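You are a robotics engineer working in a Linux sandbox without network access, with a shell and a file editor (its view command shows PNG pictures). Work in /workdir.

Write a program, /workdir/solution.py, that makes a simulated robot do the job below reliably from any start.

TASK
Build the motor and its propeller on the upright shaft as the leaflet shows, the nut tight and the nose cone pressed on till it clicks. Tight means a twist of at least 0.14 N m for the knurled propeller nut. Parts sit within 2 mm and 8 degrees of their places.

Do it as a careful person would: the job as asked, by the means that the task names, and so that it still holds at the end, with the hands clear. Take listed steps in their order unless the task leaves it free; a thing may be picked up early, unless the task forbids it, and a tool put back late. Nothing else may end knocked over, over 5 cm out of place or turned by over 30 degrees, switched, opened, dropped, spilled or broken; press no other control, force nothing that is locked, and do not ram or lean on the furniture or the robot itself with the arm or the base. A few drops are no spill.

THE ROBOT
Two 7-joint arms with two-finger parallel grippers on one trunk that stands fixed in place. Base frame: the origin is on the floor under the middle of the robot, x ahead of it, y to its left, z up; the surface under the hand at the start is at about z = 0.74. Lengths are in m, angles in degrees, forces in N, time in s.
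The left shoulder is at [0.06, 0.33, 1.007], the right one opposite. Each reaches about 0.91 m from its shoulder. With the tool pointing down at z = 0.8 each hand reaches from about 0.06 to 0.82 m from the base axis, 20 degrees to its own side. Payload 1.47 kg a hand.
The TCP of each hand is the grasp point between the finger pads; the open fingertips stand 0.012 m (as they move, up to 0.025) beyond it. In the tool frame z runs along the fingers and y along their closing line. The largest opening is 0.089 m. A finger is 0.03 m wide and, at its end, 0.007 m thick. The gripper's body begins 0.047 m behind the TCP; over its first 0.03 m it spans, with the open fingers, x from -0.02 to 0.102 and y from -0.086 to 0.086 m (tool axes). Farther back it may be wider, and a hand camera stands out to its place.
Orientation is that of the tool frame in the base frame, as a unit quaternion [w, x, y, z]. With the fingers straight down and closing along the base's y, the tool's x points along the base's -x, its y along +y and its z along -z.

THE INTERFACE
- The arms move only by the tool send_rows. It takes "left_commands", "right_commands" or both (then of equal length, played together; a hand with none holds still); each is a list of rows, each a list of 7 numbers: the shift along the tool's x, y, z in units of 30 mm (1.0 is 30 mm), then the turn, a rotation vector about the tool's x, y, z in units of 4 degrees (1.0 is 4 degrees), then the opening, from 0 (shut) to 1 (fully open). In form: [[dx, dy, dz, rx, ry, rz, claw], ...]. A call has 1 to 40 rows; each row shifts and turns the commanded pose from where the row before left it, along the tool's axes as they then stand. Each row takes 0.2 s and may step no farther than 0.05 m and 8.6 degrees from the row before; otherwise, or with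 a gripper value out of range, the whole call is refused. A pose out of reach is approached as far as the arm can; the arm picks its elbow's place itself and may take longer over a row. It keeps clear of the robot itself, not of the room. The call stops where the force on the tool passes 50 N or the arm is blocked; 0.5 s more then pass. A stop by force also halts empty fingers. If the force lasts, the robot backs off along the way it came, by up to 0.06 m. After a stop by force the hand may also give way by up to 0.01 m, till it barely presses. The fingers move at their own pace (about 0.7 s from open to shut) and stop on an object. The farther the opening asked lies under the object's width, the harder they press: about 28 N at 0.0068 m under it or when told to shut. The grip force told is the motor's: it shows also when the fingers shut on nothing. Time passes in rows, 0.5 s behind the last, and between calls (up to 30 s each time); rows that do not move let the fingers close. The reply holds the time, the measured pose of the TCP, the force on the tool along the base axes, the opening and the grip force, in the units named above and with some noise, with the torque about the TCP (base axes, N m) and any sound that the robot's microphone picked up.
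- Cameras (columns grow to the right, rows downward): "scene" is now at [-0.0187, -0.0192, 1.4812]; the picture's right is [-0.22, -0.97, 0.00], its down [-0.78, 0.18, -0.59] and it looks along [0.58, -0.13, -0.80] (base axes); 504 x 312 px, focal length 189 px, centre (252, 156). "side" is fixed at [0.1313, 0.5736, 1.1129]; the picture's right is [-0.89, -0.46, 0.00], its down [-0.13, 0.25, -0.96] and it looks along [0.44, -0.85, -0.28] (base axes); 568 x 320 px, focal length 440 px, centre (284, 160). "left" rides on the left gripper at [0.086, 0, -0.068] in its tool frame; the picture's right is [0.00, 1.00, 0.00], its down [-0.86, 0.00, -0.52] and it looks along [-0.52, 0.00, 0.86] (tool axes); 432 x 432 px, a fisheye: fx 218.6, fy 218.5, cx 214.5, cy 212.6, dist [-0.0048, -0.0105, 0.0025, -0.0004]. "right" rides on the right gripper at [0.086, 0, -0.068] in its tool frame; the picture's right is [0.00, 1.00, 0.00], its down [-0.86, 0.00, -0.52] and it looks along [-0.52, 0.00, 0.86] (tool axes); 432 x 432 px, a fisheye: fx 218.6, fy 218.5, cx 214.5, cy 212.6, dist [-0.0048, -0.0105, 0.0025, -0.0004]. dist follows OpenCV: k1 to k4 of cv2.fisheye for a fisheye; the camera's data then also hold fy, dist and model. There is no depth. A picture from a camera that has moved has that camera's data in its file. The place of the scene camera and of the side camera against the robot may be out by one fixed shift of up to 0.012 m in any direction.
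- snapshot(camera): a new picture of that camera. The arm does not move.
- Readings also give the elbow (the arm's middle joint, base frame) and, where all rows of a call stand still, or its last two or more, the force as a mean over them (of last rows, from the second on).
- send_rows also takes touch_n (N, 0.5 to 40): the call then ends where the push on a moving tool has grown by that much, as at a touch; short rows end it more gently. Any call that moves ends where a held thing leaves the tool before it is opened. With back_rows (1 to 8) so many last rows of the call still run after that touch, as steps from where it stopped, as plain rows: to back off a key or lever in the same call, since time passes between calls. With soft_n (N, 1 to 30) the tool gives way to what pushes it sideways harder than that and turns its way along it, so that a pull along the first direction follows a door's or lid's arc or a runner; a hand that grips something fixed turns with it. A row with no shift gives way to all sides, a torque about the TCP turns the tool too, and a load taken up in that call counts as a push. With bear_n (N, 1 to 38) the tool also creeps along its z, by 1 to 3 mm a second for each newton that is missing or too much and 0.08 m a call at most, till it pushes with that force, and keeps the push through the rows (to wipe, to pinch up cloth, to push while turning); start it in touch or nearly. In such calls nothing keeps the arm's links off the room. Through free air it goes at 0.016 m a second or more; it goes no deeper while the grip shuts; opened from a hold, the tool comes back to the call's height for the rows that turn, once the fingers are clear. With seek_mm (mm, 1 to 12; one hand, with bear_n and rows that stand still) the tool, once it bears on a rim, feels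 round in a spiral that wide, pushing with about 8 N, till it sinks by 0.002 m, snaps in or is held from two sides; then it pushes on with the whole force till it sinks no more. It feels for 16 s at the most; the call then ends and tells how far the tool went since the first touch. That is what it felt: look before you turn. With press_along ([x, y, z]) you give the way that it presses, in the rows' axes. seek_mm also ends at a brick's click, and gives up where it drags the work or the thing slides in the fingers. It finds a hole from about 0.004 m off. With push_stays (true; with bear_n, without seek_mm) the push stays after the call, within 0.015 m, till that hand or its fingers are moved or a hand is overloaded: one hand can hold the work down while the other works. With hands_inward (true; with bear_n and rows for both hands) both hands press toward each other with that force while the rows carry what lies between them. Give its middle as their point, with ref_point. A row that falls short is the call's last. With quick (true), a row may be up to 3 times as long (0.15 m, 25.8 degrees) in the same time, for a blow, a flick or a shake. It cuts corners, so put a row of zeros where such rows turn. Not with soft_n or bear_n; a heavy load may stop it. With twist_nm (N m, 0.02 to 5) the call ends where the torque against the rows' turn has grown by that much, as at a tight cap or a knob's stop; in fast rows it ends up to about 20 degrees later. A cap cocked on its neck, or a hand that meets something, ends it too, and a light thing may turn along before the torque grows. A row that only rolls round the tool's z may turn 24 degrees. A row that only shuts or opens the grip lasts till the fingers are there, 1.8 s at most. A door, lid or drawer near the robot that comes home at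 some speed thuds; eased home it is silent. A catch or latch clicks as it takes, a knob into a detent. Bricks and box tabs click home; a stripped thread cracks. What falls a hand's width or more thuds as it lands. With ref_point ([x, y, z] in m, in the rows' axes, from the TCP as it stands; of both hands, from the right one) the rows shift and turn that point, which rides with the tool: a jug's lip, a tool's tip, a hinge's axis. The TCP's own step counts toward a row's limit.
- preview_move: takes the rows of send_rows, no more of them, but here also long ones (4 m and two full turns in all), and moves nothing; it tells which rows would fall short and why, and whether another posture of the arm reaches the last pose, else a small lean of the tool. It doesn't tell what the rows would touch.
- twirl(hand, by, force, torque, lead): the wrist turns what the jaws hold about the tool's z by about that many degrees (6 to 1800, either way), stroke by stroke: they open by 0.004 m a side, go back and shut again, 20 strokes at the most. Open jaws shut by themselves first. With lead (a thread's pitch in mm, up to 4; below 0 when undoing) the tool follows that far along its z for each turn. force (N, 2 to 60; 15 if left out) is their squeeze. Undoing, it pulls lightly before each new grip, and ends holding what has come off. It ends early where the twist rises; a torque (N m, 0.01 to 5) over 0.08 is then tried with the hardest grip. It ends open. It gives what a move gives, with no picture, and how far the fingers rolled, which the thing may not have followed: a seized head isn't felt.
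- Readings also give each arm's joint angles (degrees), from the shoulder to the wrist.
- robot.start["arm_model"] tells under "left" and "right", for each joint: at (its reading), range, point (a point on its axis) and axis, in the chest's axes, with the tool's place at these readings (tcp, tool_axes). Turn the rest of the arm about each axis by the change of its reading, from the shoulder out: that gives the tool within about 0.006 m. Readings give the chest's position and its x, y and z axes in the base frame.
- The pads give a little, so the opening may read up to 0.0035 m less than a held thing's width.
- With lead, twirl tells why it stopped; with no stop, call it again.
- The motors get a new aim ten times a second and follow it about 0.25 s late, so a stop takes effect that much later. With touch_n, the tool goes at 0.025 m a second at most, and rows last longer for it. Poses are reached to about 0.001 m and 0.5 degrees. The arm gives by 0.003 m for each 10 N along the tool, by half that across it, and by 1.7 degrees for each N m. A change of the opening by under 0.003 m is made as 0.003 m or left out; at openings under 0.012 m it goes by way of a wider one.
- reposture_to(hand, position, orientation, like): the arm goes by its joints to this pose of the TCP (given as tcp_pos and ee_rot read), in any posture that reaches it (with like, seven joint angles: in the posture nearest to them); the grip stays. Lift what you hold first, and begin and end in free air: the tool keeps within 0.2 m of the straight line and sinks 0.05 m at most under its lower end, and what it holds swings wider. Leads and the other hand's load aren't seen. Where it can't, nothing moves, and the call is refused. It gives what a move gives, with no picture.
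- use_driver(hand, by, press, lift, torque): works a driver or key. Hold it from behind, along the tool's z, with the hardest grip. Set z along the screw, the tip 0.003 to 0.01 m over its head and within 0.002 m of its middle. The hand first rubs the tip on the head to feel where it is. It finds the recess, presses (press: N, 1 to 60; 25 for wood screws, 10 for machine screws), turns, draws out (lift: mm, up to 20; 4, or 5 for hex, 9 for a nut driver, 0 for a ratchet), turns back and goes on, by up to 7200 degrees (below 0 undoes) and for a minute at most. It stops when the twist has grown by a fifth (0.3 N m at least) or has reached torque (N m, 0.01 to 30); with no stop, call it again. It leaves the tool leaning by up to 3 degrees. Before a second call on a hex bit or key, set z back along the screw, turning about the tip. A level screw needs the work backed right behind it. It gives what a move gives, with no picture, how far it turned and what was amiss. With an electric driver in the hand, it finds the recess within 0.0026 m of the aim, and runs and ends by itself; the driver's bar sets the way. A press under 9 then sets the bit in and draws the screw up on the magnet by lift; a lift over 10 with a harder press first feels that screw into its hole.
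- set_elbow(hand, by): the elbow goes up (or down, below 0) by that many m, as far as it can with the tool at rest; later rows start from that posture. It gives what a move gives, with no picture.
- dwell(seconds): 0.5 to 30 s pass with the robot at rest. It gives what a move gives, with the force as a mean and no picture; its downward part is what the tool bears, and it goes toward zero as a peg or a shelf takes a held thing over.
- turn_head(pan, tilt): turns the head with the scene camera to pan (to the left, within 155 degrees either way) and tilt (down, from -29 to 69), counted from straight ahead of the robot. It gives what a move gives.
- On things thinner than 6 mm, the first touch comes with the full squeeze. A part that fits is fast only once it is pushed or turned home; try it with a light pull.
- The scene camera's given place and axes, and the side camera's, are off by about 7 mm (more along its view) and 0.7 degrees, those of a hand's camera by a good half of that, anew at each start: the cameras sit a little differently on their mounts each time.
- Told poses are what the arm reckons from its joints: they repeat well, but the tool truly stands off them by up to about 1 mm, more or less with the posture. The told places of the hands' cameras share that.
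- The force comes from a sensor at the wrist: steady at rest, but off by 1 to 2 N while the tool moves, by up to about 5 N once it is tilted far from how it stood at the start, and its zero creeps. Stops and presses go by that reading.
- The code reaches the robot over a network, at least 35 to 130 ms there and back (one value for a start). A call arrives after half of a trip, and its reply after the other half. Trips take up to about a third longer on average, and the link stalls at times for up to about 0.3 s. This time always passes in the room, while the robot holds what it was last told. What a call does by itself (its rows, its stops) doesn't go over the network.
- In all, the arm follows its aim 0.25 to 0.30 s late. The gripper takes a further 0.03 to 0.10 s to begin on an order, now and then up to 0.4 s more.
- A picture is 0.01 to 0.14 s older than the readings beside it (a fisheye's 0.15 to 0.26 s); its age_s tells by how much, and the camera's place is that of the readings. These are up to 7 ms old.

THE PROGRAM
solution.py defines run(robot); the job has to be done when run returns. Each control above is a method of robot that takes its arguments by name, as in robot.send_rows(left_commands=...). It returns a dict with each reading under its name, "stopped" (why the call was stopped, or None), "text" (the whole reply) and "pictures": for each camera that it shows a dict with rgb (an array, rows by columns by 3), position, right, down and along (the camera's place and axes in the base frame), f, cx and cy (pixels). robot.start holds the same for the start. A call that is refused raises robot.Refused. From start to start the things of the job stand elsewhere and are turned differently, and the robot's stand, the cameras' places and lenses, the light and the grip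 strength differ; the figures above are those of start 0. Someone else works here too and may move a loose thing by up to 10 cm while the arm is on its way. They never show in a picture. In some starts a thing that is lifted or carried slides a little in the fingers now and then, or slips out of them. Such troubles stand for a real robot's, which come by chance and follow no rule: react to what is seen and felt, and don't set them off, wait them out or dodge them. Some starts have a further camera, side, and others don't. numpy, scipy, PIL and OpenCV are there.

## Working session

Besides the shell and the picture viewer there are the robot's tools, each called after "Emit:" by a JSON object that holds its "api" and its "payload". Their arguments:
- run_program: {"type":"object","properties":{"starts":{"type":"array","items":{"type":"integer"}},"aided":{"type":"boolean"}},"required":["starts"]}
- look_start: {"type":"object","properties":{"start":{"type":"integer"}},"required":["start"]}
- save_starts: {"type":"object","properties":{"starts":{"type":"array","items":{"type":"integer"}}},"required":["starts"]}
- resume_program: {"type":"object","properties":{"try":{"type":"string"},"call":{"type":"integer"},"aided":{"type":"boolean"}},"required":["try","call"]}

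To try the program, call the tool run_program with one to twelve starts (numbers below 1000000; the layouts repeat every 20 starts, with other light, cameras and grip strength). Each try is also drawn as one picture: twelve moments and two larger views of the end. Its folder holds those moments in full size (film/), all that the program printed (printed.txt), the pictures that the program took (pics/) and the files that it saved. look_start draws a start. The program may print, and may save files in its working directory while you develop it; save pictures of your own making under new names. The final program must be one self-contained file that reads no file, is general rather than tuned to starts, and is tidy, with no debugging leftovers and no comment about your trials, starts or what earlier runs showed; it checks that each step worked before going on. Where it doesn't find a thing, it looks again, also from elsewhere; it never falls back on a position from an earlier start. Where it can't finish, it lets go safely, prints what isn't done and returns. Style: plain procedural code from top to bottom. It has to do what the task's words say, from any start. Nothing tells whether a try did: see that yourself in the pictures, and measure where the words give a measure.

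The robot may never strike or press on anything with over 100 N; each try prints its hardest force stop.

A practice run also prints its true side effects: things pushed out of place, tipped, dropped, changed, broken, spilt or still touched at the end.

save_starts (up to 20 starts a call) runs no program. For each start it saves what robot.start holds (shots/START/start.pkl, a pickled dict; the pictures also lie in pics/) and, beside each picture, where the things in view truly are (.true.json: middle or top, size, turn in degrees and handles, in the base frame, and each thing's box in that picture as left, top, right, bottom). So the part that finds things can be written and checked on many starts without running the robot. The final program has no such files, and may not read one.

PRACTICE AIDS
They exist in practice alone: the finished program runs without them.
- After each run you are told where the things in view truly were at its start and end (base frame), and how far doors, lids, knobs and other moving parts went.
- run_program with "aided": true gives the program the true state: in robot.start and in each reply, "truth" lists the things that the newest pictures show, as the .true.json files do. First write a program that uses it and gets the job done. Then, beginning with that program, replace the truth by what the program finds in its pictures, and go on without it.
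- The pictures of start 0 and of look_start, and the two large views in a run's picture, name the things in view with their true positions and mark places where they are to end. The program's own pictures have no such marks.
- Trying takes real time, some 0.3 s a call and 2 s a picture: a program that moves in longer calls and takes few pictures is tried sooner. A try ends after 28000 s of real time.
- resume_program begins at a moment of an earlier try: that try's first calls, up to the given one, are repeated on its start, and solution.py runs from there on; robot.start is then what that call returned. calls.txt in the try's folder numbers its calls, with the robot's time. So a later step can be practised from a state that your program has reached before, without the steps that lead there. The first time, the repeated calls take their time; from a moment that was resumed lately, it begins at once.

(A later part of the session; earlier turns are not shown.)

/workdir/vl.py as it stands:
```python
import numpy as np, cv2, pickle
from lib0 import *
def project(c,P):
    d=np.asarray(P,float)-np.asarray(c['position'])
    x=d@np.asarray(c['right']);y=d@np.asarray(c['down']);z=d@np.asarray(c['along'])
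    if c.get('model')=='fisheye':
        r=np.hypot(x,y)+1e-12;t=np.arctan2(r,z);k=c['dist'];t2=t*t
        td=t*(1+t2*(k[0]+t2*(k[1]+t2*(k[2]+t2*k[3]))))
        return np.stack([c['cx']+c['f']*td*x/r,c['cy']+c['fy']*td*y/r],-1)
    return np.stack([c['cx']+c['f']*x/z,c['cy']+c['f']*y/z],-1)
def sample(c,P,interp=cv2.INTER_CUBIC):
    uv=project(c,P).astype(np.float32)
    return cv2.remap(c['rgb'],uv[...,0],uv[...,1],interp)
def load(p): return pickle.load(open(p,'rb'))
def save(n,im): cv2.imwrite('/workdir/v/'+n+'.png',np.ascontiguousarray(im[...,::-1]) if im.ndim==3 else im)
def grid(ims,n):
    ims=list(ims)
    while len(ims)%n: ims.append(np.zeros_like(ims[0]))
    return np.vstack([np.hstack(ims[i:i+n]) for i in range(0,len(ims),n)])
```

```bash
cd /workdir; cut -c1-900 runs/004_start0/printed.txt | head -85
```

```text
move left [0.25 0.5  1.05] err mm [-0.6 -0.1 -0.3] deg [ 0.06 -0.22 -0.16] F [0.1, 0.3, -0.2] w 0.0888 t 4.2
[]
move right [ 0.49 -0.15  0.92] err mm [ 0.3 -0.9  0.2] deg [0.11 0.23 0.  ] F [0.1, 0.0, -0.1] w 0.0888 t 6.2
[] [122.3, -34.6, -89.1, 119.7, -38.2, 66.6, -129.0]
zero 0.66 [-0.3 -0.3 -0.6] [0.   0.11 0.  ] [-0.1, 0.3, 0.0] [-0.04, -0.02, 0.02] 7.1 []
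zero 0.55 [-0.2 -0.3 -0.5] [0.   0.11 0.  ] [-0.2, 0.3, -0.1] [-0.03, -0.03, 0.03] 8.4 []
zero 0.69 [-0.2 -0.3 -0.5] [0.   0.11 0.  ] [-0.2, 0.3, -0.1] [-0.04, -0.04, 0.02] 10.1 []
ax0 1 [-0.2 -0.3 -0.6] [0.   0.11 0.  ] [-0.2, 0.3, 0.0] [-0.03, -0.03, 0.02] 10.9 []
ax0 1 [-0.2 -0.3 -0.5] [0.   0.11 0.  ] [-0.2, 0.3, 0.0] [-0.04, -0.03, 0.02] 11.7 []
ax0 1 [ 0.8 -0.7 -0.7] [0.   0.11 0.  ] [-0.3, 0.3, -0.1] [-0.04, -0.06, 0.02] 12.6 []
ax0 1 [ 0.7 -0.7 -0.7] [0.   0.11 0.  ] [-0.3, 0.3, -0.1] [-0.04, -0.06, 0.03] 13.4 []
ax0 -1 [ 0.7 -0.7 -0.6] [0.   0.11 0.  ] [-0.4, 0.4, 0.0] [-0.05, -0.06, 0.03] 14.2 []
ax0 -1 [ 0.7 -0.7 -0.7] [0.   0.11 0.  ] [-0.4, 0.3, 0.0] [-0.04, -0.06, 0.02] 15.1 []
ax0 -1 [ 0.7 -0.7 -0.7] [0.   0.11 0.  ] [-0.4, 0.4, -0.1] [-0.05, -0.06, 0.02] 15.9 []
ax0 -1 [-0.1 -0.6 -0.6] [ 0.    0.   -0.11] [-0.2, 0.4, -0.1] [-0.07, -0.05, 0.02] 16.7 []
ax1 1 [ 0.  -0.6 -0.6] [0.   0.11 0.  ] [-0.3, 0.5, -0.2] [-0.07, -0.05, 0.01] 17.6 []
ax1 1 [-0.1 -0.5 -0.7] [ 0.    0.11 -0.11] [-0.2, 0.4, -0.1] [-0.06, -0.04, 0.02] 18.4 []
ax1 1 [ 0.  -0.6 -0.7] [0.   0.11 0.  ] [-0.3, 0.5, -0.2] [-0.07, -0.05, 0.02] 19.2 []
ax1 1 [ 0.   0.4 -0.6] [0.   0.11 0.  ] [-0.1, 0.2, -0.2] [-0.03, -0.02, 0.01] 20.1 []
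ax1 -1 [ 0.   0.4 -0.6] [ 0.    0.11 -0.11] [-0.1, 0.1, -0.2] [-0.02, -0.03, 0.01] 20.9 []
ax1 -1 [ 0.   0.4 -0.6] [ 0.    0.11 -0.11] [-0.1, 0.2, -0.2] [-0.03, -0.02, 0.02] 21.7 []
ax1 -1 [-0.2 -0.2 -0.8] [ 0.    0.11 -0.11] [-0.3, 0.3, -0.2] [-0.05, -0.06, 0.02] 22.6 []
ax1 -1 [-0.2 -0.2 -0.8] [0.   0.11 0.  ] [-0.2, 0.4, -0.3] [-0.05, -0.04, 0.01] 23.4 []
ax2 1 [-0.2 -0.3  0.4] [ 0.    0.   -0.11] [-0.3, 0.5, -0.2] [-0.07, -0.04, 0.02] 24.2 []
ax2 1 [-0.2 -0.3  0.3] [0.   0.11 0.  ] [-0.2, 0.4, -0.3] [-0.05, -0.04, 0.01] 25.1 []
ax2 1 [-0.2 -0.3  0.3] [ 0.    0.11 -0.11] [-0.3, 0.4, -0.2] [-0.06, -0.04, 0.01] 25.9 []
ax2 1 [-0.2 -0.3  0.3] [0.   0.11 0.  ] [-0.2, 0.4, -0.2] [-0.06, -0.04, 0.01] 26.7 []
ax2 -1 [-0.2 -0.3  0.3] [ 0.    0.11 -0.11] [-0.3, 0.4, -0.2] [-0.06, -0.04, 0.02] 27.5 []
ax2 -1 [-0.2 -0.3  0.3] [0.   0.11 0.  ] [-0.2, 0.4, -0.1] [-0.05, -0.04, 0.01] 28.4 []
ax2 -1 [-0.2 -0.3  0.3] [ 0.    0.11 -0.11] [-0.3, 0.4, -0.1] [-0.06, -0.04, 0.01] 29.2 []
ax2 -1 [-0.2 -0.3  0.3] [0.   0.11 0.  ] [-0.2, 0.5, -0.2] [-0.06, -0.04, 0.02] 30.0 []
corr [-0.1 -0.5 -0.6] [ 0.    0.11 -0.11] [-0.3, 0.4, 0.0] [-0.05, -0.04, 0.02] 30.9 []
corr [-0.1  0.9  0.3] [ 0.    0.11 -0.11] [-0.3, 0.1, -0.2] [0.0, -0.05, 0.01] 31.7 []
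corr [ 0.7 -0.5  0.5] [ 0.11 -0.46  0.46] [-0.3, 0.0, -0.1] [0.0, -0.04, 0.01] 32.5 []
corr [-0.4 -0.2 -0.7] [ 0.    0.11 -0.11] [-0.2, 0.4, 0.0] [-0.05, -0.02, 0.01] 33.3 []
0.6840839385986328 {'position': array([ 0.4032, -0.1503,  0.9883]), 'right': array([ 2.0e-04,  1.0e+00, -1.5e-03]), 'down': array([8.557e-01, 7.000e-04, 5.174e-01]), 'along': array([ 0.5174, -0.0013, -0.8557]), 'f': 218.6, 'cx': 214.5, 'cy': 212.6, 'fy': 218.5, 'dist': array([-0.0048, -0.0105,  0.0025, -0.0004]), 'model': 'fisheye', 'age_s': 0.226}
0.4905827045440674 {'position': array([ 0.4032, -0.1503,  0.9884]), 'right': array([ 2.0e-04,  1.0e+00, -1.5e-03]), 'down': array([8.557e-01, 7.000e-04, 5.174e-01]), 'along': array([ 0.5174, -0.0014, -0.8557]), 'f': 218.6, 'cx': 214.5, 'cy': 212.6, 'fy': 218.5, 'dist': array([-0.0048, -0.0105,  0.0025, -0.0004]), 'model': 'fisheye', 'age_s': 0.239}
dwell [-0.4 -0.3 -0.7] [ 0.    0.   -0.11] [-0.1, 0.3, 0.0] [-0.03, -0.01, 0.01] 35.1 []
move right [0.55 0.1  0.85] err mm [-0.1  0.3  0.1] deg [-0.37  0.18  0.18] F [-0.5, 0.2, 0.2] w 0.0888 t 37.5
[] [170.7, -50.6, -117.5, 101.6, -72.6, 43.0, -129.5]
zero 0.43 [-0.6  0.1  0. ] [-0.45  0.01  0.16] [-0.5, 0.3, 0.1] [-0.06, -0.05, -0.01] 38.4 []
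zero 0.53 [-0.6  0.1  0. ] [-0.45  0.01  0.16] [-0.6, 0.2, 0.1] [-0.05, -0.08, -0.01] 39.6 []
zero 0.67 [-0.6  0.1  0. ] [-0.45  0.01  0.16] [-0.6, 0.2, 0.1] [-0.04, -0.07, -0.01] 41.3 []
ax0 1 [0.4 0.3 0.1] [-0.45  0.01  0.16] [-0.6, 0.4, 0.1] [-0.06, -0.08, -0.03] 42.1 []
ax0 1 [0.3 0.3 0. ] [-0.45  0.01  0.16] [-0.5, 0.3, 0.1] [-0.06, -0.07, -0.02] 42.9 []
ax0 1 [0.3 0.3 0.1] [-0.45  0.01  0.16] [-0.5, 0.4, 0.0] [-0.06, -0.08, -0.02] 43.8 []
ax0 1 [0.3 0.3 0. ] [-0.45  0.01  0.16] [-0.7, 0.3, 0.1] [-0.05, -0.09, -0.01] 44.6 []
ax0 -1 [0.3 0.3 0.1] [-0.45  0.01  0.16] [-0.6, 0.3, 0.1] [-0.05, -0.07, -0.02] 45.4 []
ax0 -1 [0.3 0.3 0.1] [-0.45  0.01  0.16] [-0.7, 0.3, 0.0] [-0.05, -0.08, -0.02] 46.3 []
ax0 -1 [0.3 0.3 0.1] [-0.45  0.01  0.16] [-0.7, 0.4, 0.1] [-0.07, -0.08, -0.02] 47.1 []
ax0 -1 [0.3 0.3 0.1] [-0.45  0.01  0.16] [-0.6, 0.3, 0.1] [-0.06, -0.07, -0.02] 47.9 []
ax1 1 [0.3 0.3 0. ] [-0.45  0.01  0.16] [-0.7, 0.4, 0.0] [-0.05, -0.1, -0.02] 48.8 []
ax1 1 [-0.5  1.4  0.1] [-0.45  0.01  0.16] [-0.6, 0.2, 0.0] [-0.02, -0.08, -0.01] 49.6 []
ax1 1 [-0.4  1.3  0.1] [-0.45  0.01  0.16] [-0.6, 0.2, 0.0] [-0.03, -0.08, -0.01] 50.4 []
ax1 1 [-0.4  1.3  0.1] [-0.45  0.01  0.16] [-0.7, 0.2, 0.0] [-0.03, -0.1, -0.01] 51.3 []
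ax1 -1 [-0.4  1.3  0.1] [-0.45  0.01  0.16] [-0.7, 0.2, 0.1] [-0.03, -0.08, -0.01] 52.1 []
ax1 -1 [-0.4  1.3  0.1] [-0.45  0.01  0.16] [-0.6, 0.2, 0.0] [-0.03, -0.08, -0.01] 52.9 []
ax1 -1 [-0.5  0.2  0. ] [-0.45  0.01  0.16] [-0.7, 0.2, 0.0] [-0.01, -0.09, -0.01] 53.8 []
ax1 -1 [-0.6  0.3  0.1] [-0.45  0.01  0.16] [-0.6, 0.3, 0.0] [-0.03, -0.09, -0.02] 54.6 []
ax2 1 [-0.6  0.3  0.1] [-0.45  0.01  0.16] [-0.6, 0.2, 0.0] [-0.02, -0.08, -0.02] 55.5 []
ax2 1 [0.5 0.1 1.1] [-0.45  0.01  0.16] [-0.6, 0.3, 0.0] [-0.04, -0.09, -0.02] 56.3 []
ax2 1 [0.3 0.1 1. ] [-0.45  0.01  0.16] [-0.6, 0.4, 0.0] [-0.05, -0.08, -0.02] 57.1 []
ax2 1 [0.3 0.2 1. ] [-0.45  0.01  0.16] [-0.5, 0.3, -0.1] [-0.04, -0.08, -0.02] 57.9 []
ax2 -1 [0.4 0.1 1. ] [-0.45  0.01  0.16] [-0.5, 0.4, 0.0] [-0.04, -0.07, -0.02] 58.8 []
ax2 -1 [0.3 0.1 1. ] [-0.45  0.01  0.16] [-0.5, 0.4, 0.0] [-0.05, -0.08, -0.03] 59.6 []
ax2 -1 [0.3 0.1 1. ] [-0.45  0.01  0.16] [-0.5, 0.4, 0.0] [-0.05, -0.07, -0.03] 60.4 []
ax2 -1 [0.4 0.  0.1] [-0.45  0.01  0.16] [-0.6, 0.3, 0.1] [-0.03, -0.07, -0.02] 61.3 []
corr [-0.9  0.4  0. ] [ 0.17  0.12 -0.2 ] [-0.7, 0.3, -0.1] [-0.04, -0.09, -0.03] 62.1 []
corr [ 0.3  0.3 -0.2] [ 0.2   0.12 -0.09] [-0.8, 0.3, 0.1] [-0.04, -0.11, -0.03] 63.0 []
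corr [-0.1 -0.6  0. ] [-0.14 -0.36 -0.06] [-0.7, 0.3, 0.0] [-0.04, -0.09, -0.03] 63.8 []
corr [0.2 0.9 0.2] [0.02 0.38 0.58] [-0.6, 0.5, -0.2] [-0.06, -0.08, -0.03] 64.6 []
0.6189460754394531 {'position': array([0.4622, 0.0402, 0.877 ]), 'right': array([-5.660e-01,  8.244e-01,  4.000e-04]), 'down': array([0.4647, 0.3186, 0.8263]), 'along': array([ 0.681 ,  0.4678, -0.5633]), 'f': 218.6, 'cx': 214.5, 'cy': 212.6, 'fy': 218.5, 'dist': array([-0.0048, -0.0105,  0.0025, -0.0004]), 'model': 'fisheye', 'age_s': 0.231}
0.517134428024292 {'position': array([0.4622, 0.0402, 0.877 ]), 'right': array([-5.660e-01,  8.244e-01,  4.000e-04]), 'down': array([0.4646, 0.3185, 0.8263]), 'along': array([ 0.681 ,  0.4678, -0.5633]), 'f': 218.6, 'cx': 214.5, 'cy': 212.6, 'fy': 218.5, 'dist': array([-0.0048, -0.0105,  0.0025, -0.0004]), 'model': 'fisheye', 'age_s': 0.244}
dwell [0.2 0.7 0.2] [-0.01  0.39  0.47] [-0.6, 0.5, -0.2] [-0.05, -0.09, -0.03] 66.4 []
dict_keys(['stopped', 'text', 'taken', 'truth', 'pictures'])
{'stopped': None, 'text': 'right hand would fall short: row 3, 4, 5, 6, 7, 8, 9 (row 3: joint 1 at its end (1 is at the shoulder); short by 0.005 m and 1.0 degrees; no clear posture reaches the last pose from here)', 'right hand would fall short': 'row 3, 4, 5, 6, 7, 8, 9 (row 3: joint 1 at its end (1 is at the shoulder); short by 0.005 m and 1.0 degrees; no clear posture reaches the last pose from here)', 'truth': [{'name': 'ball bearing', 'centre': [0.565, -0.02, 0.764], 'size': [0.016, 0.016, 0.006], 'yaw': -90.0, 'tilt': 0, 'foot_top_z': [0.761, 0.767]}, {'name': 'cross mount', 'centre': [0.48, 0.015, 0.763], 'size': [0.068, 0.068, 0.028], 'yaw': -90.0, 'tilt': 0, 'foot_top_z': [0.749, 0.777]}, {'name': 'copper stator', 'centre': [0.593, 0.16, 0.759], 'size': [0.042, 0.042, 0.02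], 'yaw': 153.0, 'tilt': 0, 'foot_top_z': [0.749, 0.769]}, {'name': 'ball bearing', 'centre': [0.565, 0.04,
t: 70.4
left_tcp_pos: [0.2497, 0.4995, 1.0496]
left_ee_rot: [0.001, -0.261, 0.965, 0.001]
left_force: [0.1, 0.0, -0.2]
left_wrist_torque: [0.01, 0.01, -0.01]
left_width: 0.0888
left_finger_force: 0.0
left_joint angles: [5.5, -54.8, -28.8, 139.0, -23.4, 91.7, -162.8]
left_elbow: [-0.149, 0.3762, 1.2139]
```

```bash
cd /workdir; cat > lib1.py <<'E'
import numpy as np, cv2, pickle
from scipy.spatial.transform import Rotation as Rot
from scipy.optimize import least_squares
np.set_printoptions(suppress=True,linewidth=200)
DOWN=np.diag([-1.,1,-1])
Z=np.array([0,0,1.])
S={}
def Rz(a): return Rot.from_euler('z',a,degrees=True).as_matrix()
def Ry(a): return Rot.from_euler('y',a,degrees=True).as_matrix()
def Rx(a): return Rot.from_euler('x',a,degrees=True).as_matrix()
def W(yaw,tilt): return Rz(yaw)@Ry(-tilt)@np.diag([1.,-1,-1])
def pose(h='right',r=None):
    r=r or S['r']
    return np.array(r[h+'_tcp_pos']),Rot.from_quat(r[h+'_ee_rot'],scalar_first=True).as_matrix()
def init(robot):
    S['robot']=robot;S['r']=robot.start;S['claw']={'left':1,'right':1};S['n']=0
    S['cmd']={h:pose(h) for h in ('left','right')}
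def extra(r): return ' | '.join(r['text'].split('head pan, tilt')[1].split('\n')[1:])
def rows_to(h,p,R,claw,step=0.03,astep=6):
    p0,R0=S['cmd'][h]
    p=np.array(p,float)
    rv=Rot.from_matrix(R0.T@R).as_rotvec(degrees=True)
    n=int(max(1,np.ceil(np.linalg.norm(p-p0)/step),np.ceil(np.linalg.norm(rv)/astep)))
    rows=[]
    for i in range(n):
        Ri=R0@Rot.from_rotvec(rv*i/n,degrees=True).as_matrix()
        rows.append([*map(float,Ri.T@(p-p0)/n/0.03),*map(float,rv/n/4),float(claw)])
    return rows
def show(tag,h='right'):
    q,Q=pose(h);p,R=S['cmd'][h];r=S['r']
    print(f'{S["n"]:3d} {tag:8s}',np.round(q*1000,1),'e',np.round((q-p)*1000,1),np.round(Rot.from_matrix(R.T@Q).as_rotvec(degrees=True),1),'F',r[h+'_force'],r[h+'_wrist_torque'],'w',r[h+'_width'],r[h+'_finger_force'],'J',np.round(r[h+'_joint angles']).astype(int),extra(r))
def send(h,rows,**kw):
    r=S['robot'].send_rows(**{h+'_commands':rows},**kw);S['r']=r;S['n']+=1
    return r
def move(p,R=None,claw=None,step=0.03,astep=6,h='right',tag='move',still=0,**kw):
    p0,R0=S['cmd'][h];p=np.array(p,float)
    if R is None:R=R0
    if claw is not None:S['claw'][h]=min(1,claw/0.0888)
    rows=rows_to(h,p,R,S['claw'][h],step,astep)+[[0]*6+[S['claw'][h]]]*still
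    for i in range(0,len(rows),40):
        r=send(h,rows[i:i+40],**kw)
        if r['stopped']:break
    q,Q=pose(h)
    if r['stopped'] and np.linalg.norm(p-p0)>0:
        u=(p-p0)/np.linalg.norm(p-p0);p=p0+u*(u@(q-p0))
    S['cmd'][h]=(p,R)
    show(tag,h)
    if np.linalg.norm(q-p)>0.003: S['cmd'][h]=(q,Q)
    return r
def grip(w,h='right'):
    S['claw'][h]=min(1,w/0.0888)
    r=send(h,[[0]*6+[S['claw'][h]]]*3);show('grip',h);return r
def ik(p,R,h='right'):
    m=S['model'][h]
    at=np.array(m['at']);pts=np.array(m['point'])+[0,0,1.007];ax=np.array(m['axis']);rg=np.array(m['range'])
    def fk(q):
        A=np.eye(3);t=np.zeros(3)
        for M,c in zip(Rot.from_rotvec(ax*np.radians(q-at)[:,None]).as_matrix(),pts):
            t=t+A@(c-M@c);A=A@M
        return A@(np.array(m['tcp'])+[0,0,1.007])+t,A@np.array(m['tool_axes']).T
    def f(q):
        a,A=fk(q);return np.r_[(a-p)*1000,Rot.from_matrix(A@R.T).as_rotvec()*200,q[2]*0.01,q[4]*0.003]
    s=least_squares(f,[0,10,0,90,0,70,0],bounds=rg.T)
    return s.x,np.linalg.norm(s.fun[:6])
def repost(p,R,h='right'):
    q,e=ik(np.array(p),R,h);print('ik',np.round(q),e)
    S['r']=S['robot'].reposture_to(hand=h,position=list(map(float,p)),orientation=list(map(float,Rot.from_matrix(R).as_quat(scalar_first=True))),like=list(map(float,q)));S['n']+=1
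    S['cmd'][h]=(np.array(p,float),R);show('repost',h)
def snap(name,c='right'):
    r=S['robot'].snapshot(camera=c);S['n']+=1
    d=dict(S['r']);d.update(r)
    pickle.dump(d,open(name+'.pkl','wb'))
    return r
def truth(r,name):
    return [t for t in r['truth'] if t['name']==name]
def reach(w): return np.interp(w,[0,.0161,.0269,.04,.0488,.0667,.0888],[.0243,.0252,.0252,.0244,.0232,.0199,.0124])
CAM=np.array([0.086,0,-0.068])
E
cat > e4.py <<'E'
def run(robot):
    init(robot);S['model']=robot.start['arm_model']
    move([0.30,0.45,1.05],Rz(30)@DOWN,h='left')
    repost([0.45,-0.25,0.98],W(20,25))
    snap('over')
    st=np.array([0.49,-0.15,0.871])
    L=[('ball bearing',[0.565,-0.02,0.761],.016,.006,-.002,20,25,0.765),
    ('cross mount',[0.48,0.015,0.749],.021,.028,.014,20,25,0.765),
    ('copper stator',[0.593,0.16,0.749],.042,.02,.007,20,25,0.77),
    ('ball bearing',[0.565,0.04,0.761],.016,.006,-.001,20,25,0.79),
    ('brass spacer',[0.565,0.1,0.761],.012,.004,-.002,20,25,0.79),
    ('motor bell',[0.38,0.037,0.749],.05,.03,.012,20,25,0.77),
    ('blue drive hub',[0.565,-0.28,0.761],.022,.01,0,20,25,0.80),
    ('spinner backplate',[0.485,-0.305,0.761],.042,.004,-.002,20,25,0.80),
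    ('black propeller',[0.405,-0.33,0.761],.02,.012,0,90,0,0.81),
    ('white washer',[0.565,-0.34,0.761],.019,.003,-.002,90,0,0.81),
    ('knurled propeller nut',[0.565,-0.4,0.761],.025,.014,.002,90,0,0.83)]
    for i,(n,p,d,hh,e,yaw,tilt,zend) in enumerate(L):
        print('==',n)
        R=W(yaw,tilt);p=np.array(p)
        g=R@np.array([-0.005*tilt/25,0,reach(d)])-e*Z
        move(np.r_[p[:2],0.90]-g,R,claw=d+0.02,step=0.045,astep=8)
        move(p-g+0.04*Z);snap(f'{i}a')
        move(p-g,step=0.01,touch_n=5)
        grip(0);snap(f'{i}b')
        move(np.r_[p[:2],0.89]-g)
        move(st+0.019*Z-g,step=0.045)
        move(st+0.004*Z-g,still=2);r=snap(f'{i}c');print(truth(r,n))
        r=move(np.r_[st[:2],zend]-g,step=0.003,touch_n=4,tag='INSERT');r=snap(f'{i}d');print(truth(r,n))
        if pose()[0][2]+g[2]>0.868 or n=='motor bell' and pose()[0][2]+g[2]>0.83:
            r=send('right',[[0]*7]*2,bear_n=5,seek_mm=3,press_along=list(map(float,R.T@-Z)));show('SEEK');S['cmd']['right']=(pose()[0],R)
            r=move(np.r_[pose()[0][:2],zend-g[2]],step=0.003,touch_n=4,tag='INSERT')
        if 'nut' in n: break
        grip(d+0.012)
        move(st+0.029*Z-g);r=snap(f'{i}e');print(truth(r,n))
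E
cat lib1.py e4.py > solution.py
```

```text
(no output)
```

Emit:
{"api": "run_program", "payload": {"starts": [0], "aided": true}}

```text
start 0: the program ran to its end; ended at 261 s after 173 calls; force stops 0; side effects: motor nut is still touched; picture: runs/005_start0/film.png
truly, at the start (base frame, m): ball bearing middle [0.565, -0.02, 0.764], turned -90.0 degrees; cross mount middle [0.48, 0.015, 0.763], turned -90.0 degrees; copper stator middle [0.593, 0.16, 0.759], turned 153.0 degrees; ball bearing middle [0.565, 0.04, 0.764], turned -90.0 degrees; brass spacer middle [0.565, 0.1, 0.763], turned -90.0 degrees; motor bell middle [0.38, 0.037, 0.764], turned 89.0 degrees; blue drive hub middle [0.565, -0.28, 0.766], turned -90.0 degrees; spinner backplate middle [0.485, -0.305, 0.763], turned -90.0 degrees; black propeller middle [0.405, -0.33, 0.767], turned -90.0 degrees; white washer middle [0.565, -0.34, 0.762], turned -90.0 degrees; knurled propeller nut middle [0.565, -0.4, 0.768], turned -90.0 degrees; green nose cone middle [0.648, -0.35, 0.751], turned -51.0 degrees; motor stand middle [0.49, -0.15, 0.81], turned -90.0 degrees; motor kit board middle [0.48, -0.15, 0.752], turned -90.0 degrees; yellow cloth middle [0.492, 0.31, 0.758], its own corners [[0.415, 0.42, 0.745], [0.406, 0.241, 0.745], [0.57, 0.227, 0.76], [0.565, 0.396, 0.745]], 38% lying open; motor leaflet middle [0.776, -0.167, 0.873], turned -95.0 degrees
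truly, at the end (base frame, m): ball bearing middle [0.49, -0.15, 0.778], turned -98.0 degrees; cross mount middle [0.49, -0.15, 0.791], turned -89.0 degrees; copper stator middle [0.491, -0.15, 0.791], turned 154.0 degrees; ball bearing middle [0.49, -0.15, 0.804], turned -89.0 degrees; brass spacer middle [0.49, -0.15, 0.809], turned -93.0 degrees; motor bell middle [0.49, -0.15, 0.801], turned 91.0 degrees; blue drive hub middle [0.49, -0.15, 0.82], turned -85.0 degrees; spinner backplate middle [0.49, -0.15, 0.827], turned -88.0 degrees; black propeller middle [0.49, -0.15, 0.835], turned -90.0 degrees; white washer middle [0.49, -0.15, 0.843], turned -90.0 degrees; knurled propeller nut middle [0.49, -0.15, 0.859], turned -90.0 degrees; green nose cone middle [0.648, -0.35, 0.751], turned -51.0 degrees; motor stand middle [0.49, -0.15, 0.81], turned -90.0 degrees; motor kit board middle [0.48, -0.15, 0.752], turned -90.0 degrees; motor leaflet middle [0.776, -0.167, 0.873], turned -95.0 degrees; pad carton middle [0.44, 0.441, 0.767], turned -90.0 degrees
56 -67] 
[{'name': 'white washer', 'centre': [0.49, -0.15, 0.843], 'size': [0.019, 0.019, 0.003], 'yaw': -90.0, 'tilt': 0, 'foot_top_z': [0.841, 0.844]}]
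== knurled propeller nut
160 move     [ 565.9 -400.7  927.2] e [ 0.9 -0.7  0. ] [-0.1  0.4 -0. ] F [0.2, 0.9, 0.2] [-0.12, 0.02, 0.03] w 0.0449 0.0 J [-14  10   6 112  -1  58 -97] 
161 move     [ 565.3 -400.8  828.3] e [ 0.3 -0.8  0.1] [0.  0.2 0.1] F [0.3, 0.7, 0.0] [-0.09, 0.05, 0.02] w 0.0449 0.1 J [-14  18   6 118  -2  44 -96] 
163 move     [ 564.8 -400.8  787.8] e [-0.2 -0.8 -0.4] [-0.1  0.2  0.1] F [0.1, 0.7, -0.1] [-0.1, 0.03, 0.02] w 0.0449 0.1 J [-13  23   6 119  -3  38 -96] 
164 grip     [ 564.9 -400.8  788. ] e [-0.1 -0.8 -0.2] [-0.1  0.2  0.1] F [0.0, 0.8, -0.2] [-0.11, 0.03, 0.01] w 0.0248 27.5 J [-13  23   6 119  -3  38 -96] 
166 move     [ 565.5 -400.4  918. ] e [ 0.5 -0.4  0.8] [-0.1  0.2  0.1] F [-0.1, 0.6, -0.5] [-0.08, 0.0, 0.02] w 0.0248 27.6 J [-14  10   6 113  -1  57 -97] 
167 move     [ 490.  -150.3  917.2] e [ 0.  -0.3  0. ] [-0.1  0.2  0.1] F [-0.1, 0.5, -0.8] [-0.05, 0.0, 0.03] w 0.0248 27.9 J [  3   3  20 123  -1  55 -66] 
168 move     [ 490.7 -150.1  902.7] e [ 0.7 -0.1  0.5] [-0.1  0.2  0.1] F [0.1, 0.6, -0.4] [-0.08, 0.03, 0.02] w 0.0248 28.3 J [  3   4  20 124  -2  52 -66] 
[{'name': 'knurled propeller nut', 'centre': [0.491, -0.149, 0.882], 'size': [0.025, 0.025, 0.014], 'yaw': -90.0, 'tilt': 1, 'foot_top_z': [0.875, 0.89]}]
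170 INSERT   [ 491.1 -150.4  896.6] e [ 1.1 -0.4  0. ] [0.  0.2 0.1] F [-0.5, 0.6, -0.4] [-0.11, 0.05, 0.02] w 0.0248 27.2 J [  3   4  20 124  -2  52 -66] stopped in row 5 (right hand): the force on the tool changed by as much as was asked; the commanded pose now lies on the row's line, as far along as the tool got
[{'name': 'knurled propeller nut', 'centre': [0.491, -0.149, 0.877], 'size': [0.025, 0.025, 0.014], 'yaw': -90.0, 'tilt': 1, 'foot_top_z': [0.869, 0.884]}]
172 SEEK     [ 489.6 -150.6  878.7] e [ -0.4  -0.6 -17.9] [-0.2  0.   0.2] F [0.5, 0.6, 0.4] [-0.13, 0.05, 0.0] w 0.0248 28.3 J [  3   6  20 126  -3  48 -65] stopped in row 2 (right hand): it sank and bears again, or is held from two sides; the commanded pose is now the measured one
173 INSERT   [ 489.6 -150.6  878.7] e [0. 0. 0.] [-0.2  0.1  0.2] F [0.2, 0.5, 0.6] [-0.12, 0.04, 0.02] w 0.0248 27.8 J [  3   6  20 126  -3  48 -65] stopped in row 3 (right hand): the force on the tool changed by as much as was asked; the commanded pose now lies on the row's line, as far along as the tool got
```

```bash
cd /workdir; sed -e 's/the force on the tool changed by as much.*//' -e "s/'size': [^]]*], //g" -e "s/, 'box': [^]]*]//g" -e "s/'name': '[a-z ]*', //g" runs/005_start0/printed.txt | grep -v ' move  ' | cut -c1-330
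```

```text
ik [ 11. -31.  -1. 153.   7.  34. -15.] 3.737609805103422e-05
  2 repost   [ 450.4 -249.7  979.8] e [ 0.4  0.3 -0.2] [ 0.1 -0.1 -0. ] F [-0.4, -0.1, -0.3] [0.01, -0.06, 0.03] w 0.0888 0.0 J [ 11 -31  -1 152   7  34 -15] 
== ball bearing
  8 grip     [559.2 -22.2 783.8] e [-0.1 -0.1 -0.1] [-0.1  0.1  0. ] F [-0.5, 0.2, -0.2] [-0.03, -0.07, 0.0] w 0.0147 27.7 J [ 26  28   3 121 -40   8  47] 
[{'centre': [0.49, -0.15, 0.878], 'yaw': -91.0, 'tilt': 0, 'foot_top_z': [0.875, 0.881]}, {'centre': [0.565, 0.04, 0.764], 'yaw': -90.0, 'tilt': 0, 'foot_top_z': [0.761, 0.767]}]
 14 INSERT   [ 483.8 -151.9  817.5] e [-0.5  0.2  0. ] [-0.1  0.1  0. ] F [-1.1, 0.3, 0.3] [0.0, -0.12, 0.0] w 0.0147 28.2 J [ 11   6   6 150 -32  -1  30] stopped in row 29 (right hand): 
[{'centre': [0.49, -0.15, 0.798], 'yaw': -91.0, 'tilt': 0, 'foot_top_z': [0.795, 0.801]}, {'centre': [0.565, 0.04, 0.764], 'yaw': -90.0, 'tilt': 0, 'foot_top_z': [0.761, 0.767]}]
 16 grip     [ 483.8 -151.9  817.5] e [-0.5  0.2  0. ] [-0.1  0.1  0. ] F [-0.6, 0.2, -0.3] [-0.02, -0.1, -0.02] w 0.0281 0.1 J [ 11   6   6 150 -32  -1  30] 
[{'centre': [0.49, -0.15, 0.778], 'yaw': -96.0, 'tilt': 0, 'foot_top_z': [0.775, 0.781]}, {'centre': [0.565, 0.04, 0.764], 'yaw': -90.0, 'tilt': 0, 'foot_top_z': [0.761, 0.767]}]
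== cross mount
 23 grip     [472.8  13.  787.5] e [-1.5  0.1 -0.5] [-0.1  0.2  0.1] F [-0.2, 0.4, -0.1] [-0.05, -0.06, -0.02] w 0.0223 27.8 J [ 20  23  17 128 -66  14  77] 
[{'centre': [0.49, -0.15, 0.889], 'yaw': -90.0, 'tilt': 0, 'foot_top_z': [0.875, 0.903]}]
 29 INSERT   [ 482.3 -152.8  815.4] e [-2.  -0.7  0. ] [-0.1  0.2  0. ] F [-0.3, 0.3, 0.2] [0.02, -0.04, 0.01] w 0.0223 28.2 J [  9   6   8 149 -37  -1  34] stopped in row 35 (right hand): 
[{'centre': [0.49, -0.151, 0.791], 'yaw': -90.0, 'tilt': 0, 'foot_top_z': [0.777, 0.805]}]
 31 grip     [ 481.4 -152.7  815.4] e [-2.9 -0.6  0. ] [-0.1  0.1  0. ] F [-0.5, 0.1, 0.0] [0.0, -0.06, -0.01] w 0.0329 0.1 J [  9   6   8 150 -38  -1  34] 
[{'centre': [0.49, -0.151, 0.791], 'yaw': -90.0, 'tilt': 0, 'foot_top_z': [0.777, 0.805]}]
== copper stator
 38 grip     [587.2 157.9 778.4] e [-0.5 -0.2 -1.6] [ 0.1 -0.3  0.2] F [-0.6, 0.3, -0.2] [-0.02, -0.09, 0.0] w 0.0405 28.0 J [ 29  51  20  82 -47  32  56] 
[{'centre': [0.491, -0.151, 0.885], 'yaw': 153.0, 'tilt': 0, 'foot_top_z': [0.875, 0.896]}]
 44 INSERT   [ 483.7 -153.1  817.3] e [-1.  -1.2  0. ] [ 0.1 -0.3  0.2] F [-1.5, -0.5, -0.2] [0.01, -0.12, 0.0] w 0.0405 27.8 J [  0   6  16 149 -34   0  31] stopped in row 31 (right hand): 
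[{'centre': [0.489, -0.151, 0.798], 'yaw': 153.0, 'tilt': 0, 'foot_top_z': [0.788, 0.808]}]
 46 grip     [ 483.7 -153.1  817.3] e [-1.  -1.2  0. ] [ 0.2 -0.3  0.1] F [-0.6, 0.1, 0.0] [-0.02, -0.07, 0.0] w 0.0541 0.0 J [  0   6  16 149 -34   0  31] 
[{'centre': [0.49, -0.151, 0.791], 'yaw': 155.0, 'tilt': 0, 'foot_top_z': [0.781, 0.801]}]
== ball bearing
 53 grip     [558.2  37.4 784.8] e [-1.1 -0.5 -0.1] [ 0.1 -0.3  0.2] F [-0.5, 0.5, -0.1] [-0.06, -0.06, -0.03] w 0.0147 27.8 J [ 16  35  21 110 -56  19  61] 
[{'centre': [0.49, -0.15, 0.778], 'yaw': -97.0, 'tilt': 0, 'foot_top_z': [0.775, 0.781]}, {'centre': [0.49, -0.151, 0.878], 'yaw': -92.0, 'tilt': 1, 'foot_top_z': [0.875, 0.881]}]
 59 INSERT   [ 483.4 -152.5  893. ] e [-0.9 -0.4  0. ] [ 0.1 -0.4  0.1] F [-0.5, 0.2, -0.4] [-0.02, -0.07, 0.01] w 0.0147 27.9 J [ -7  -9  32 149  11  14  -5] stopped in row 4 (right hand): 
[{'centre': [0.49, -0.15, 0.778], 'yaw': -97.0, 'tilt': 0, 'foot_top_z': [0.775, 0.781]}, {'centre': [0.49, -0.15, 0.873], 'yaw': -92.0, 'tilt': 1, 'foot_top_z': [0.87, 0.876]}]
 61 SEEK     [ 482.7 -152.7  832.5] e [ -1.6  -0.6 -60.5] [ 0.9  0.4 -0.2] F [0.2, 1.0, 0.8] [-0.05, -0.06, -0.02] w 0.0147 27.9 J [-13   3  32 151 -20   1  18] stopped in row 2 (right hand): it sank and bears again, or is held from two sides; the commanded pose is now the measured one
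 62 INSERT   [ 483.  -152.6  832.3] e [0.3 0.1 0. ] [ 0.9  0.4 -0.2] F [-0.8, -0.2, 1.5] [-0.05, -0.06, -0.02] w 0.0147 27.4 J [-13   3  32 151 -20   1  18] stopped in row 2 (right hand): 
 63 grip     [ 483.  -152.6  832.3] e [0.3 0.1 0. ] [ 0.9  0.4 -0.2] F [-0.6, 0.4, -0.2] [-0.04, -0.08, -0.02] w 0.0281 0.0 J [-13   3  32 151 -20   1  19] 
[{'centre': [0.491, -0.15, 0.778], 'yaw': -98.0, 'tilt': 0, 'foot_top_z': [0.775, 0.781]}, {'centre': [0.49, -0.15, 0.807], 'yaw': -90.0, 'tilt': 6, 'foot_top_z': [0.802, 0.811]}]
== brass spacer
 70 grip     [559.8  97.6 784.2] e [ 0.5 -0.3  0.5] [0.1 0.  0. ] F [-0.8, 1.1, 0.4] [-0.06, -0.05, -0.01] w 0.0115 27.8 J [ 15  43  30 100 -63  28  66] 
[{'centre': [0.49, -0.15, 0.876], 'yaw': -91.0, 'tilt': 1, 'foot_top_z': [0.874, 0.878]}]
 76 INSERT   [ 484.  -152.3  844. ] e [-0.3 -0.2  0. ] [0.1 0.  0. ] F [0.9, 0.7, -0.5] [-0.03, -0.06, -0.02] w 0.0115 27.8 J [-27   1  49 151  -7   3   8] stopped in row 21 (right hand): 
[{'centre': [0.49, -0.15, 0.823], 'yaw': -91.0, 'tilt': 1, 'foot_top_z': [0.821, 0.825]}]
 78 grip     [ 483.1 -152.1  844.3] e [-1.2 -0.   0.3] [0. 0. 0.] F [-0.4, 0.4, 0.0] [-0.06, -0.04, -0.01] w 0.0237 0.1 J [-27   0  49 151  -6   3   8] 
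[{'centre': [0.49, -0.15, 0.812], 'yaw': -94.0, 'tilt': 6, 'foot_top_z': [0.809, 0.814]}]
== motor bell
 85 grip     [373.1  34.7 783.6] e [-2.  -0.5 -0.3] [ 0.1  0.1 -0.2] F [-0.5, 0.3, 0.1] [-0.07, -0.07, 0.0] w 0.0499 27.7 J [-75 -24 133 143  19   1  24] 
[{'centre': [0.49, -0.15, 0.89], 'yaw': 89.0, 'tilt': 0, 'foot_top_z': [0.875, 0.906]}]
 91 INSERT   [ 483.  -152.2  840. ] e [-2.1 -0.4  0. ] [ 0.2  0.1 -0.2] F [0.1, 1.3, -1.3] [-0.01, -0.07, 0.0] w 0.0499 27.4 J [-26   2  46 151 -19   3  18] stopped in row 26 (right hand): 
[{'centre': [0.49, -0.15, 0.82], 'yaw': 89.0, 'tilt': 0, 'foot_top_z': [0.805, 0.835]}]
 93 grip     [ 483.1 -152.3  841. ] e [-2.  -0.5  1. ] [ 0.2  0.1 -0.2] F [-0.4, 0.4, -0.1] [-0.04, -0.05, -0.01] w 0.0623 0.1 J [-26   2  47 151 -17   3  16] 
[{'centre': [0.49, -0.15, 0.801], 'yaw': 91.0, 'tilt': 0, 'foot_top_z': [0.786, 0.816]}]
== blue drive hub
100 grip     [ 559.4 -282.5  786.5] e [ 0.1 -0.4  0.5] [ 0.   0.1 -0.1] F [-2.0, 2.4, -0.2] [0.03, -0.06, 0.02] w 0.0216 28.2 J [-19  18  25 141  18  -2 -35] 
[{'centre': [0.492, -0.151, 0.879], 'yaw': -88.0, 'tilt': 0, 'foot_top_z': [0.874, 0.884]}]
106 INSERT   [ 485.1 -152.7  895.9] e [ 0.8 -0.6  0. ] [-0.1  0.1  0. ] F [-0.5, 0.4, -0.2] [-0.02, -0.02, 0.0] w 0.0216 27.5 J [-16 -10  41 148  16  15  -8] stopped in row 3 (right hand): 
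[{'centre': [0.492, -0.151, 0.876], 'yaw': -88.0, 'tilt': 0, 'foot_top_z': [0.87, 0.881]}]
108 SEEK     [ 484.2 -151.   843.6] e [ -0.1   1.1 -52.3] [-1.1 -1.5 -0.1] F [-15.6, -8.7, 26.9] [-0.36, 0.47, -0.05] w 0.0216 27.7 J [-27   2  47 149 -19   7  19] 
109 INSERT   [ 484.3 -151.1  844.3] e [ 0.1 -0.1  0. ] [-0.8 -1.2  0. ] F [-3.4, -1.0, 4.4] [-0.09, 0.06, -0.02] w 0.0216 27.7 J [-27   1  48 149 -17   6  18] stopped in row 2 (right hand): 
110 grip     [ 484.3 -151.1  844.5] e [ 0.1 -0.1  0.2] [-0.7 -1.2  0.1] F [-0.4, 0.6, 0.3] [-0.05, -0.03, -0.01] w 0.0336 0.4 J [-27   1  48 150 -17   6  17] 
[{'centre': [0.491, -0.15, 0.821], 'yaw': -85.0, 'tilt': 0, 'foot_top_z': [0.816, 0.826]}]
== spinner backplate
117 grip     [ 477.6 -307.7  784.2] e [-2.1 -0.8  1.2] [-0.5 -0.9  0.1] F [-0.3, 0.4, -0.1] [-0.05, -0.04, -0.01] w 0.0412 27.2 J [ -3   8  15 148  81   1 -90] 
[{'centre': [0.492, -0.149, 0.874], 'yaw': -90.0, 'tilt': 1, 'foot_top_z': [0.872, 0.877]}]
123 INSERT   [ 484.4 -151.1  893.9] e [-0.3  0.8  0. ] [-0.5 -1.  -0. ] F [-0.4, 0.4, 0.2] [-0.06, -0.03, 0.0] w 0.0412 27.2 J [-14  -9  39 148  11  16  -4] stopped in row 3 (right hand): 
[{'centre': [0.492, -0.149, 0.873], 'yaw': -89.0, 'tilt': 3, 'foot_top_z': [0.869, 0.876]}]
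125 SEEK     [ 482.5 -152.5  848.2] e [ -2.2  -0.6 -45.7] [-0.5 -0.3  0.1] F [-1.6, 0.2, 1.6] [0.0, -0.04, 0.01] w 0.0407 26.6 J [-22  -1  43 151  -9   5  11] stopped in row 2 (right hand): it sank and bears again, or is held from two sides; the commanded pose is now the measured one
126 INSERT   [ 482.6 -152.4  848.1] e [0.1 0.1 0. ] [-0.5 -0.3  0.1] F [-0.4, 0.4, 0.3] [-0.02, -0.08, -0.01] w 0.0407 27.3 J [-22  -1  44 151 -10   5  12] stopped in row 2 (right hand): 
127 grip     [ 482.6 -152.5  848.2] e [0.1 0.  0.1] [-0.5 -0.3  0.1] F [-0.5, 0.2, -0.1] [-0.02, -0.08, 0.0] w 0.0541 0.1 J [-22  -1  44 151 -10   5  12] 
[{'centre': [0.491, -0.15, 0.828], 'yaw': -87.0, 'tilt': 0, 'foot_top_z': [0.826, 0.83]}]
== black propeller
134 grip     [ 405.4 -329.1  786.4] e [0.4 0.9 0.2] [0.  0.  0.1] F [-0.1, 0.6, -0.2] [-0.08, 0.0, 0.02] w 0.0221 28.0 J [ -7  -2   7 154  -1  28 -88] 
[{'centre': [0.49, -0.151, 0.881], 'yaw': -90.0, 'tilt': 0, 'foot_top_z': [0.875, 0.887]}]
140 INSERT   [ 490.2 -149.7  854.9] e [0.2 0.3 0. ] [0.  0.  0.1] F [0.1, 1.3, 0.8] [-0.04, 0.01, 0.02] w 0.0221 27.6 J [  2   9  22 126  -5  46 -63] stopped in row 17 (right hand): 
[{'centre': [0.49, -0.15, 0.836], 'yaw': -90.0, 'tilt': 0, 'foot_top_z': [0.83, 0.842]}]
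142 grip     [ 490.1 -150.5  854.9] e [ 0.1 -0.5  0. ] [0.  0.  0.1] F [0.1, 0.5, -0.1] [-0.06, 0.02, 0.03] w 0.032 0.0 J [  1   9  22 126  -5  46 -63] 
[{'centre': [0.49, -0.15, 0.836], 'yaw': -90.0, 'tilt': 0, 'foot_top_z': [0.83, 0.842]}]
== white washer
149 grip     [ 565.3 -340.   784. ] e [ 0.3  0.  -0.2] [0.2 0.3 0.2] F [0.0, 0.4, -0.3] [-0.05, 0.0, 0.02] w 0.0189 27.2 J [-10  23   9 120  -6  37 -87] 
[{'centre': [0.491, -0.15, 0.877], 'yaw': -90.0, 'tilt': 1, 'foot_top_z': [0.875, 0.879]}]
155 INSERT   [ 490.4 -150.5  866.8] e [ 0.4 -0.5  0. ] [0.  0.2 0.1] F [0.4, 0.7, 0.0] [-0.08, 0.05, 0.04] w 0.0189 28.2 J [  2   7  21 126  -3  47 -65] stopped in row 12 (right hand): 
[{'centre': [0.491, -0.15, 0.845], 'yaw': -90.0, 'tilt': 1, 'foot_top_z': [0.844, 0.847]}]
157 grip     [ 490.4 -150.5  866.8] e [ 0.4 -0.5  0. ] [0.  0.2 0.1] F [0.3, 0.7, -0.3] [-0.08, 0.05, 0.03] w 0.0308 0.0 J [  2   7  21 126  -3  47 -65] 
[{'centre': [0.49, -0.15, 0.843], 'yaw': -90.0, 'tilt': 0, 'foot_top_z': [0.841, 0.844]}]
== knurled propeller nut
164 grip     [ 564.9 -400.8  788. ] e [-0.1 -0.8 -0.2] [-0.1  0.2  0.1] F [0.0, 0.8, -0.2] [-0.11, 0.03, 0.01] w 0.0248 27.5 J [-13  23   6 119  -3  38 -96] 
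[{'centre': [0.491, -0.149, 0.882], 'yaw': -90.0, 'tilt': 1, 'foot_top_z': [0.875, 0.89]}]
170 INSERT   [ 491.1 -150.4  896.6] e [ 1.1 -0.4  0. ] [0.  0.2 0.1] F [-0.5, 0.6, -0.4] [-0.11, 0.05, 0.02] w 0.0248 27.2 J [  3   4  20 124  -2  52 -66] stopped in row 5 (right hand): 
[{'centre': [0.491, -0.149, 0.877], 'yaw': -90.0, 'tilt': 1, 'foot_top_z': [0.869, 0.884]}]
172 SEEK     [ 489.6 -150.6  878.7] e [ -0.4  -0.6 -17.9] [-0.2  0.   0.2] F [0.5, 0.6, 0.4] [-0.13, 0.05, 0.0] w 0.0248 28.3 J [  3   6  20 126  -3  48 -65] stopped in row 2 (right hand): it sank and bears again, or is held from two sides; the commanded pose is now the measured one
173 INSERT   [ 489.6 -150.6  878.7] e [0. 0. 0.] [-0.2  0.1  0.2] F [0.2, 0.5, 0.6] [-0.12, 0.04, 0.02] w 0.0248 27.8 J [  3   6  20 126  -3  48 -65] stopped in row 3 (right hand): 
```

```bash
cd /workdir; python3 -c "
from vl import *
N='0a 0b 0c 0d 0e 1b 1c 1e 2a 2b 2c 2e 3d 3e 4c 4e 5c 5e 7c 7e 8c 9c 9e 10c'.split()
ims=[]
for n in N:
    im=cv2.resize(load(f'runs/005_start0/{n}.pkl')['pictures']['right']['rgb'][160:360,134:294],None,fx=2,fy=2,interpolation=cv2.INTER_CUBIC)
    cv2.putText(im,n,(5,20),0,0.7,(255,255,0),2);ims.append(im)
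save('a',grid(ims,6))
"
```

```text
(no output)
```

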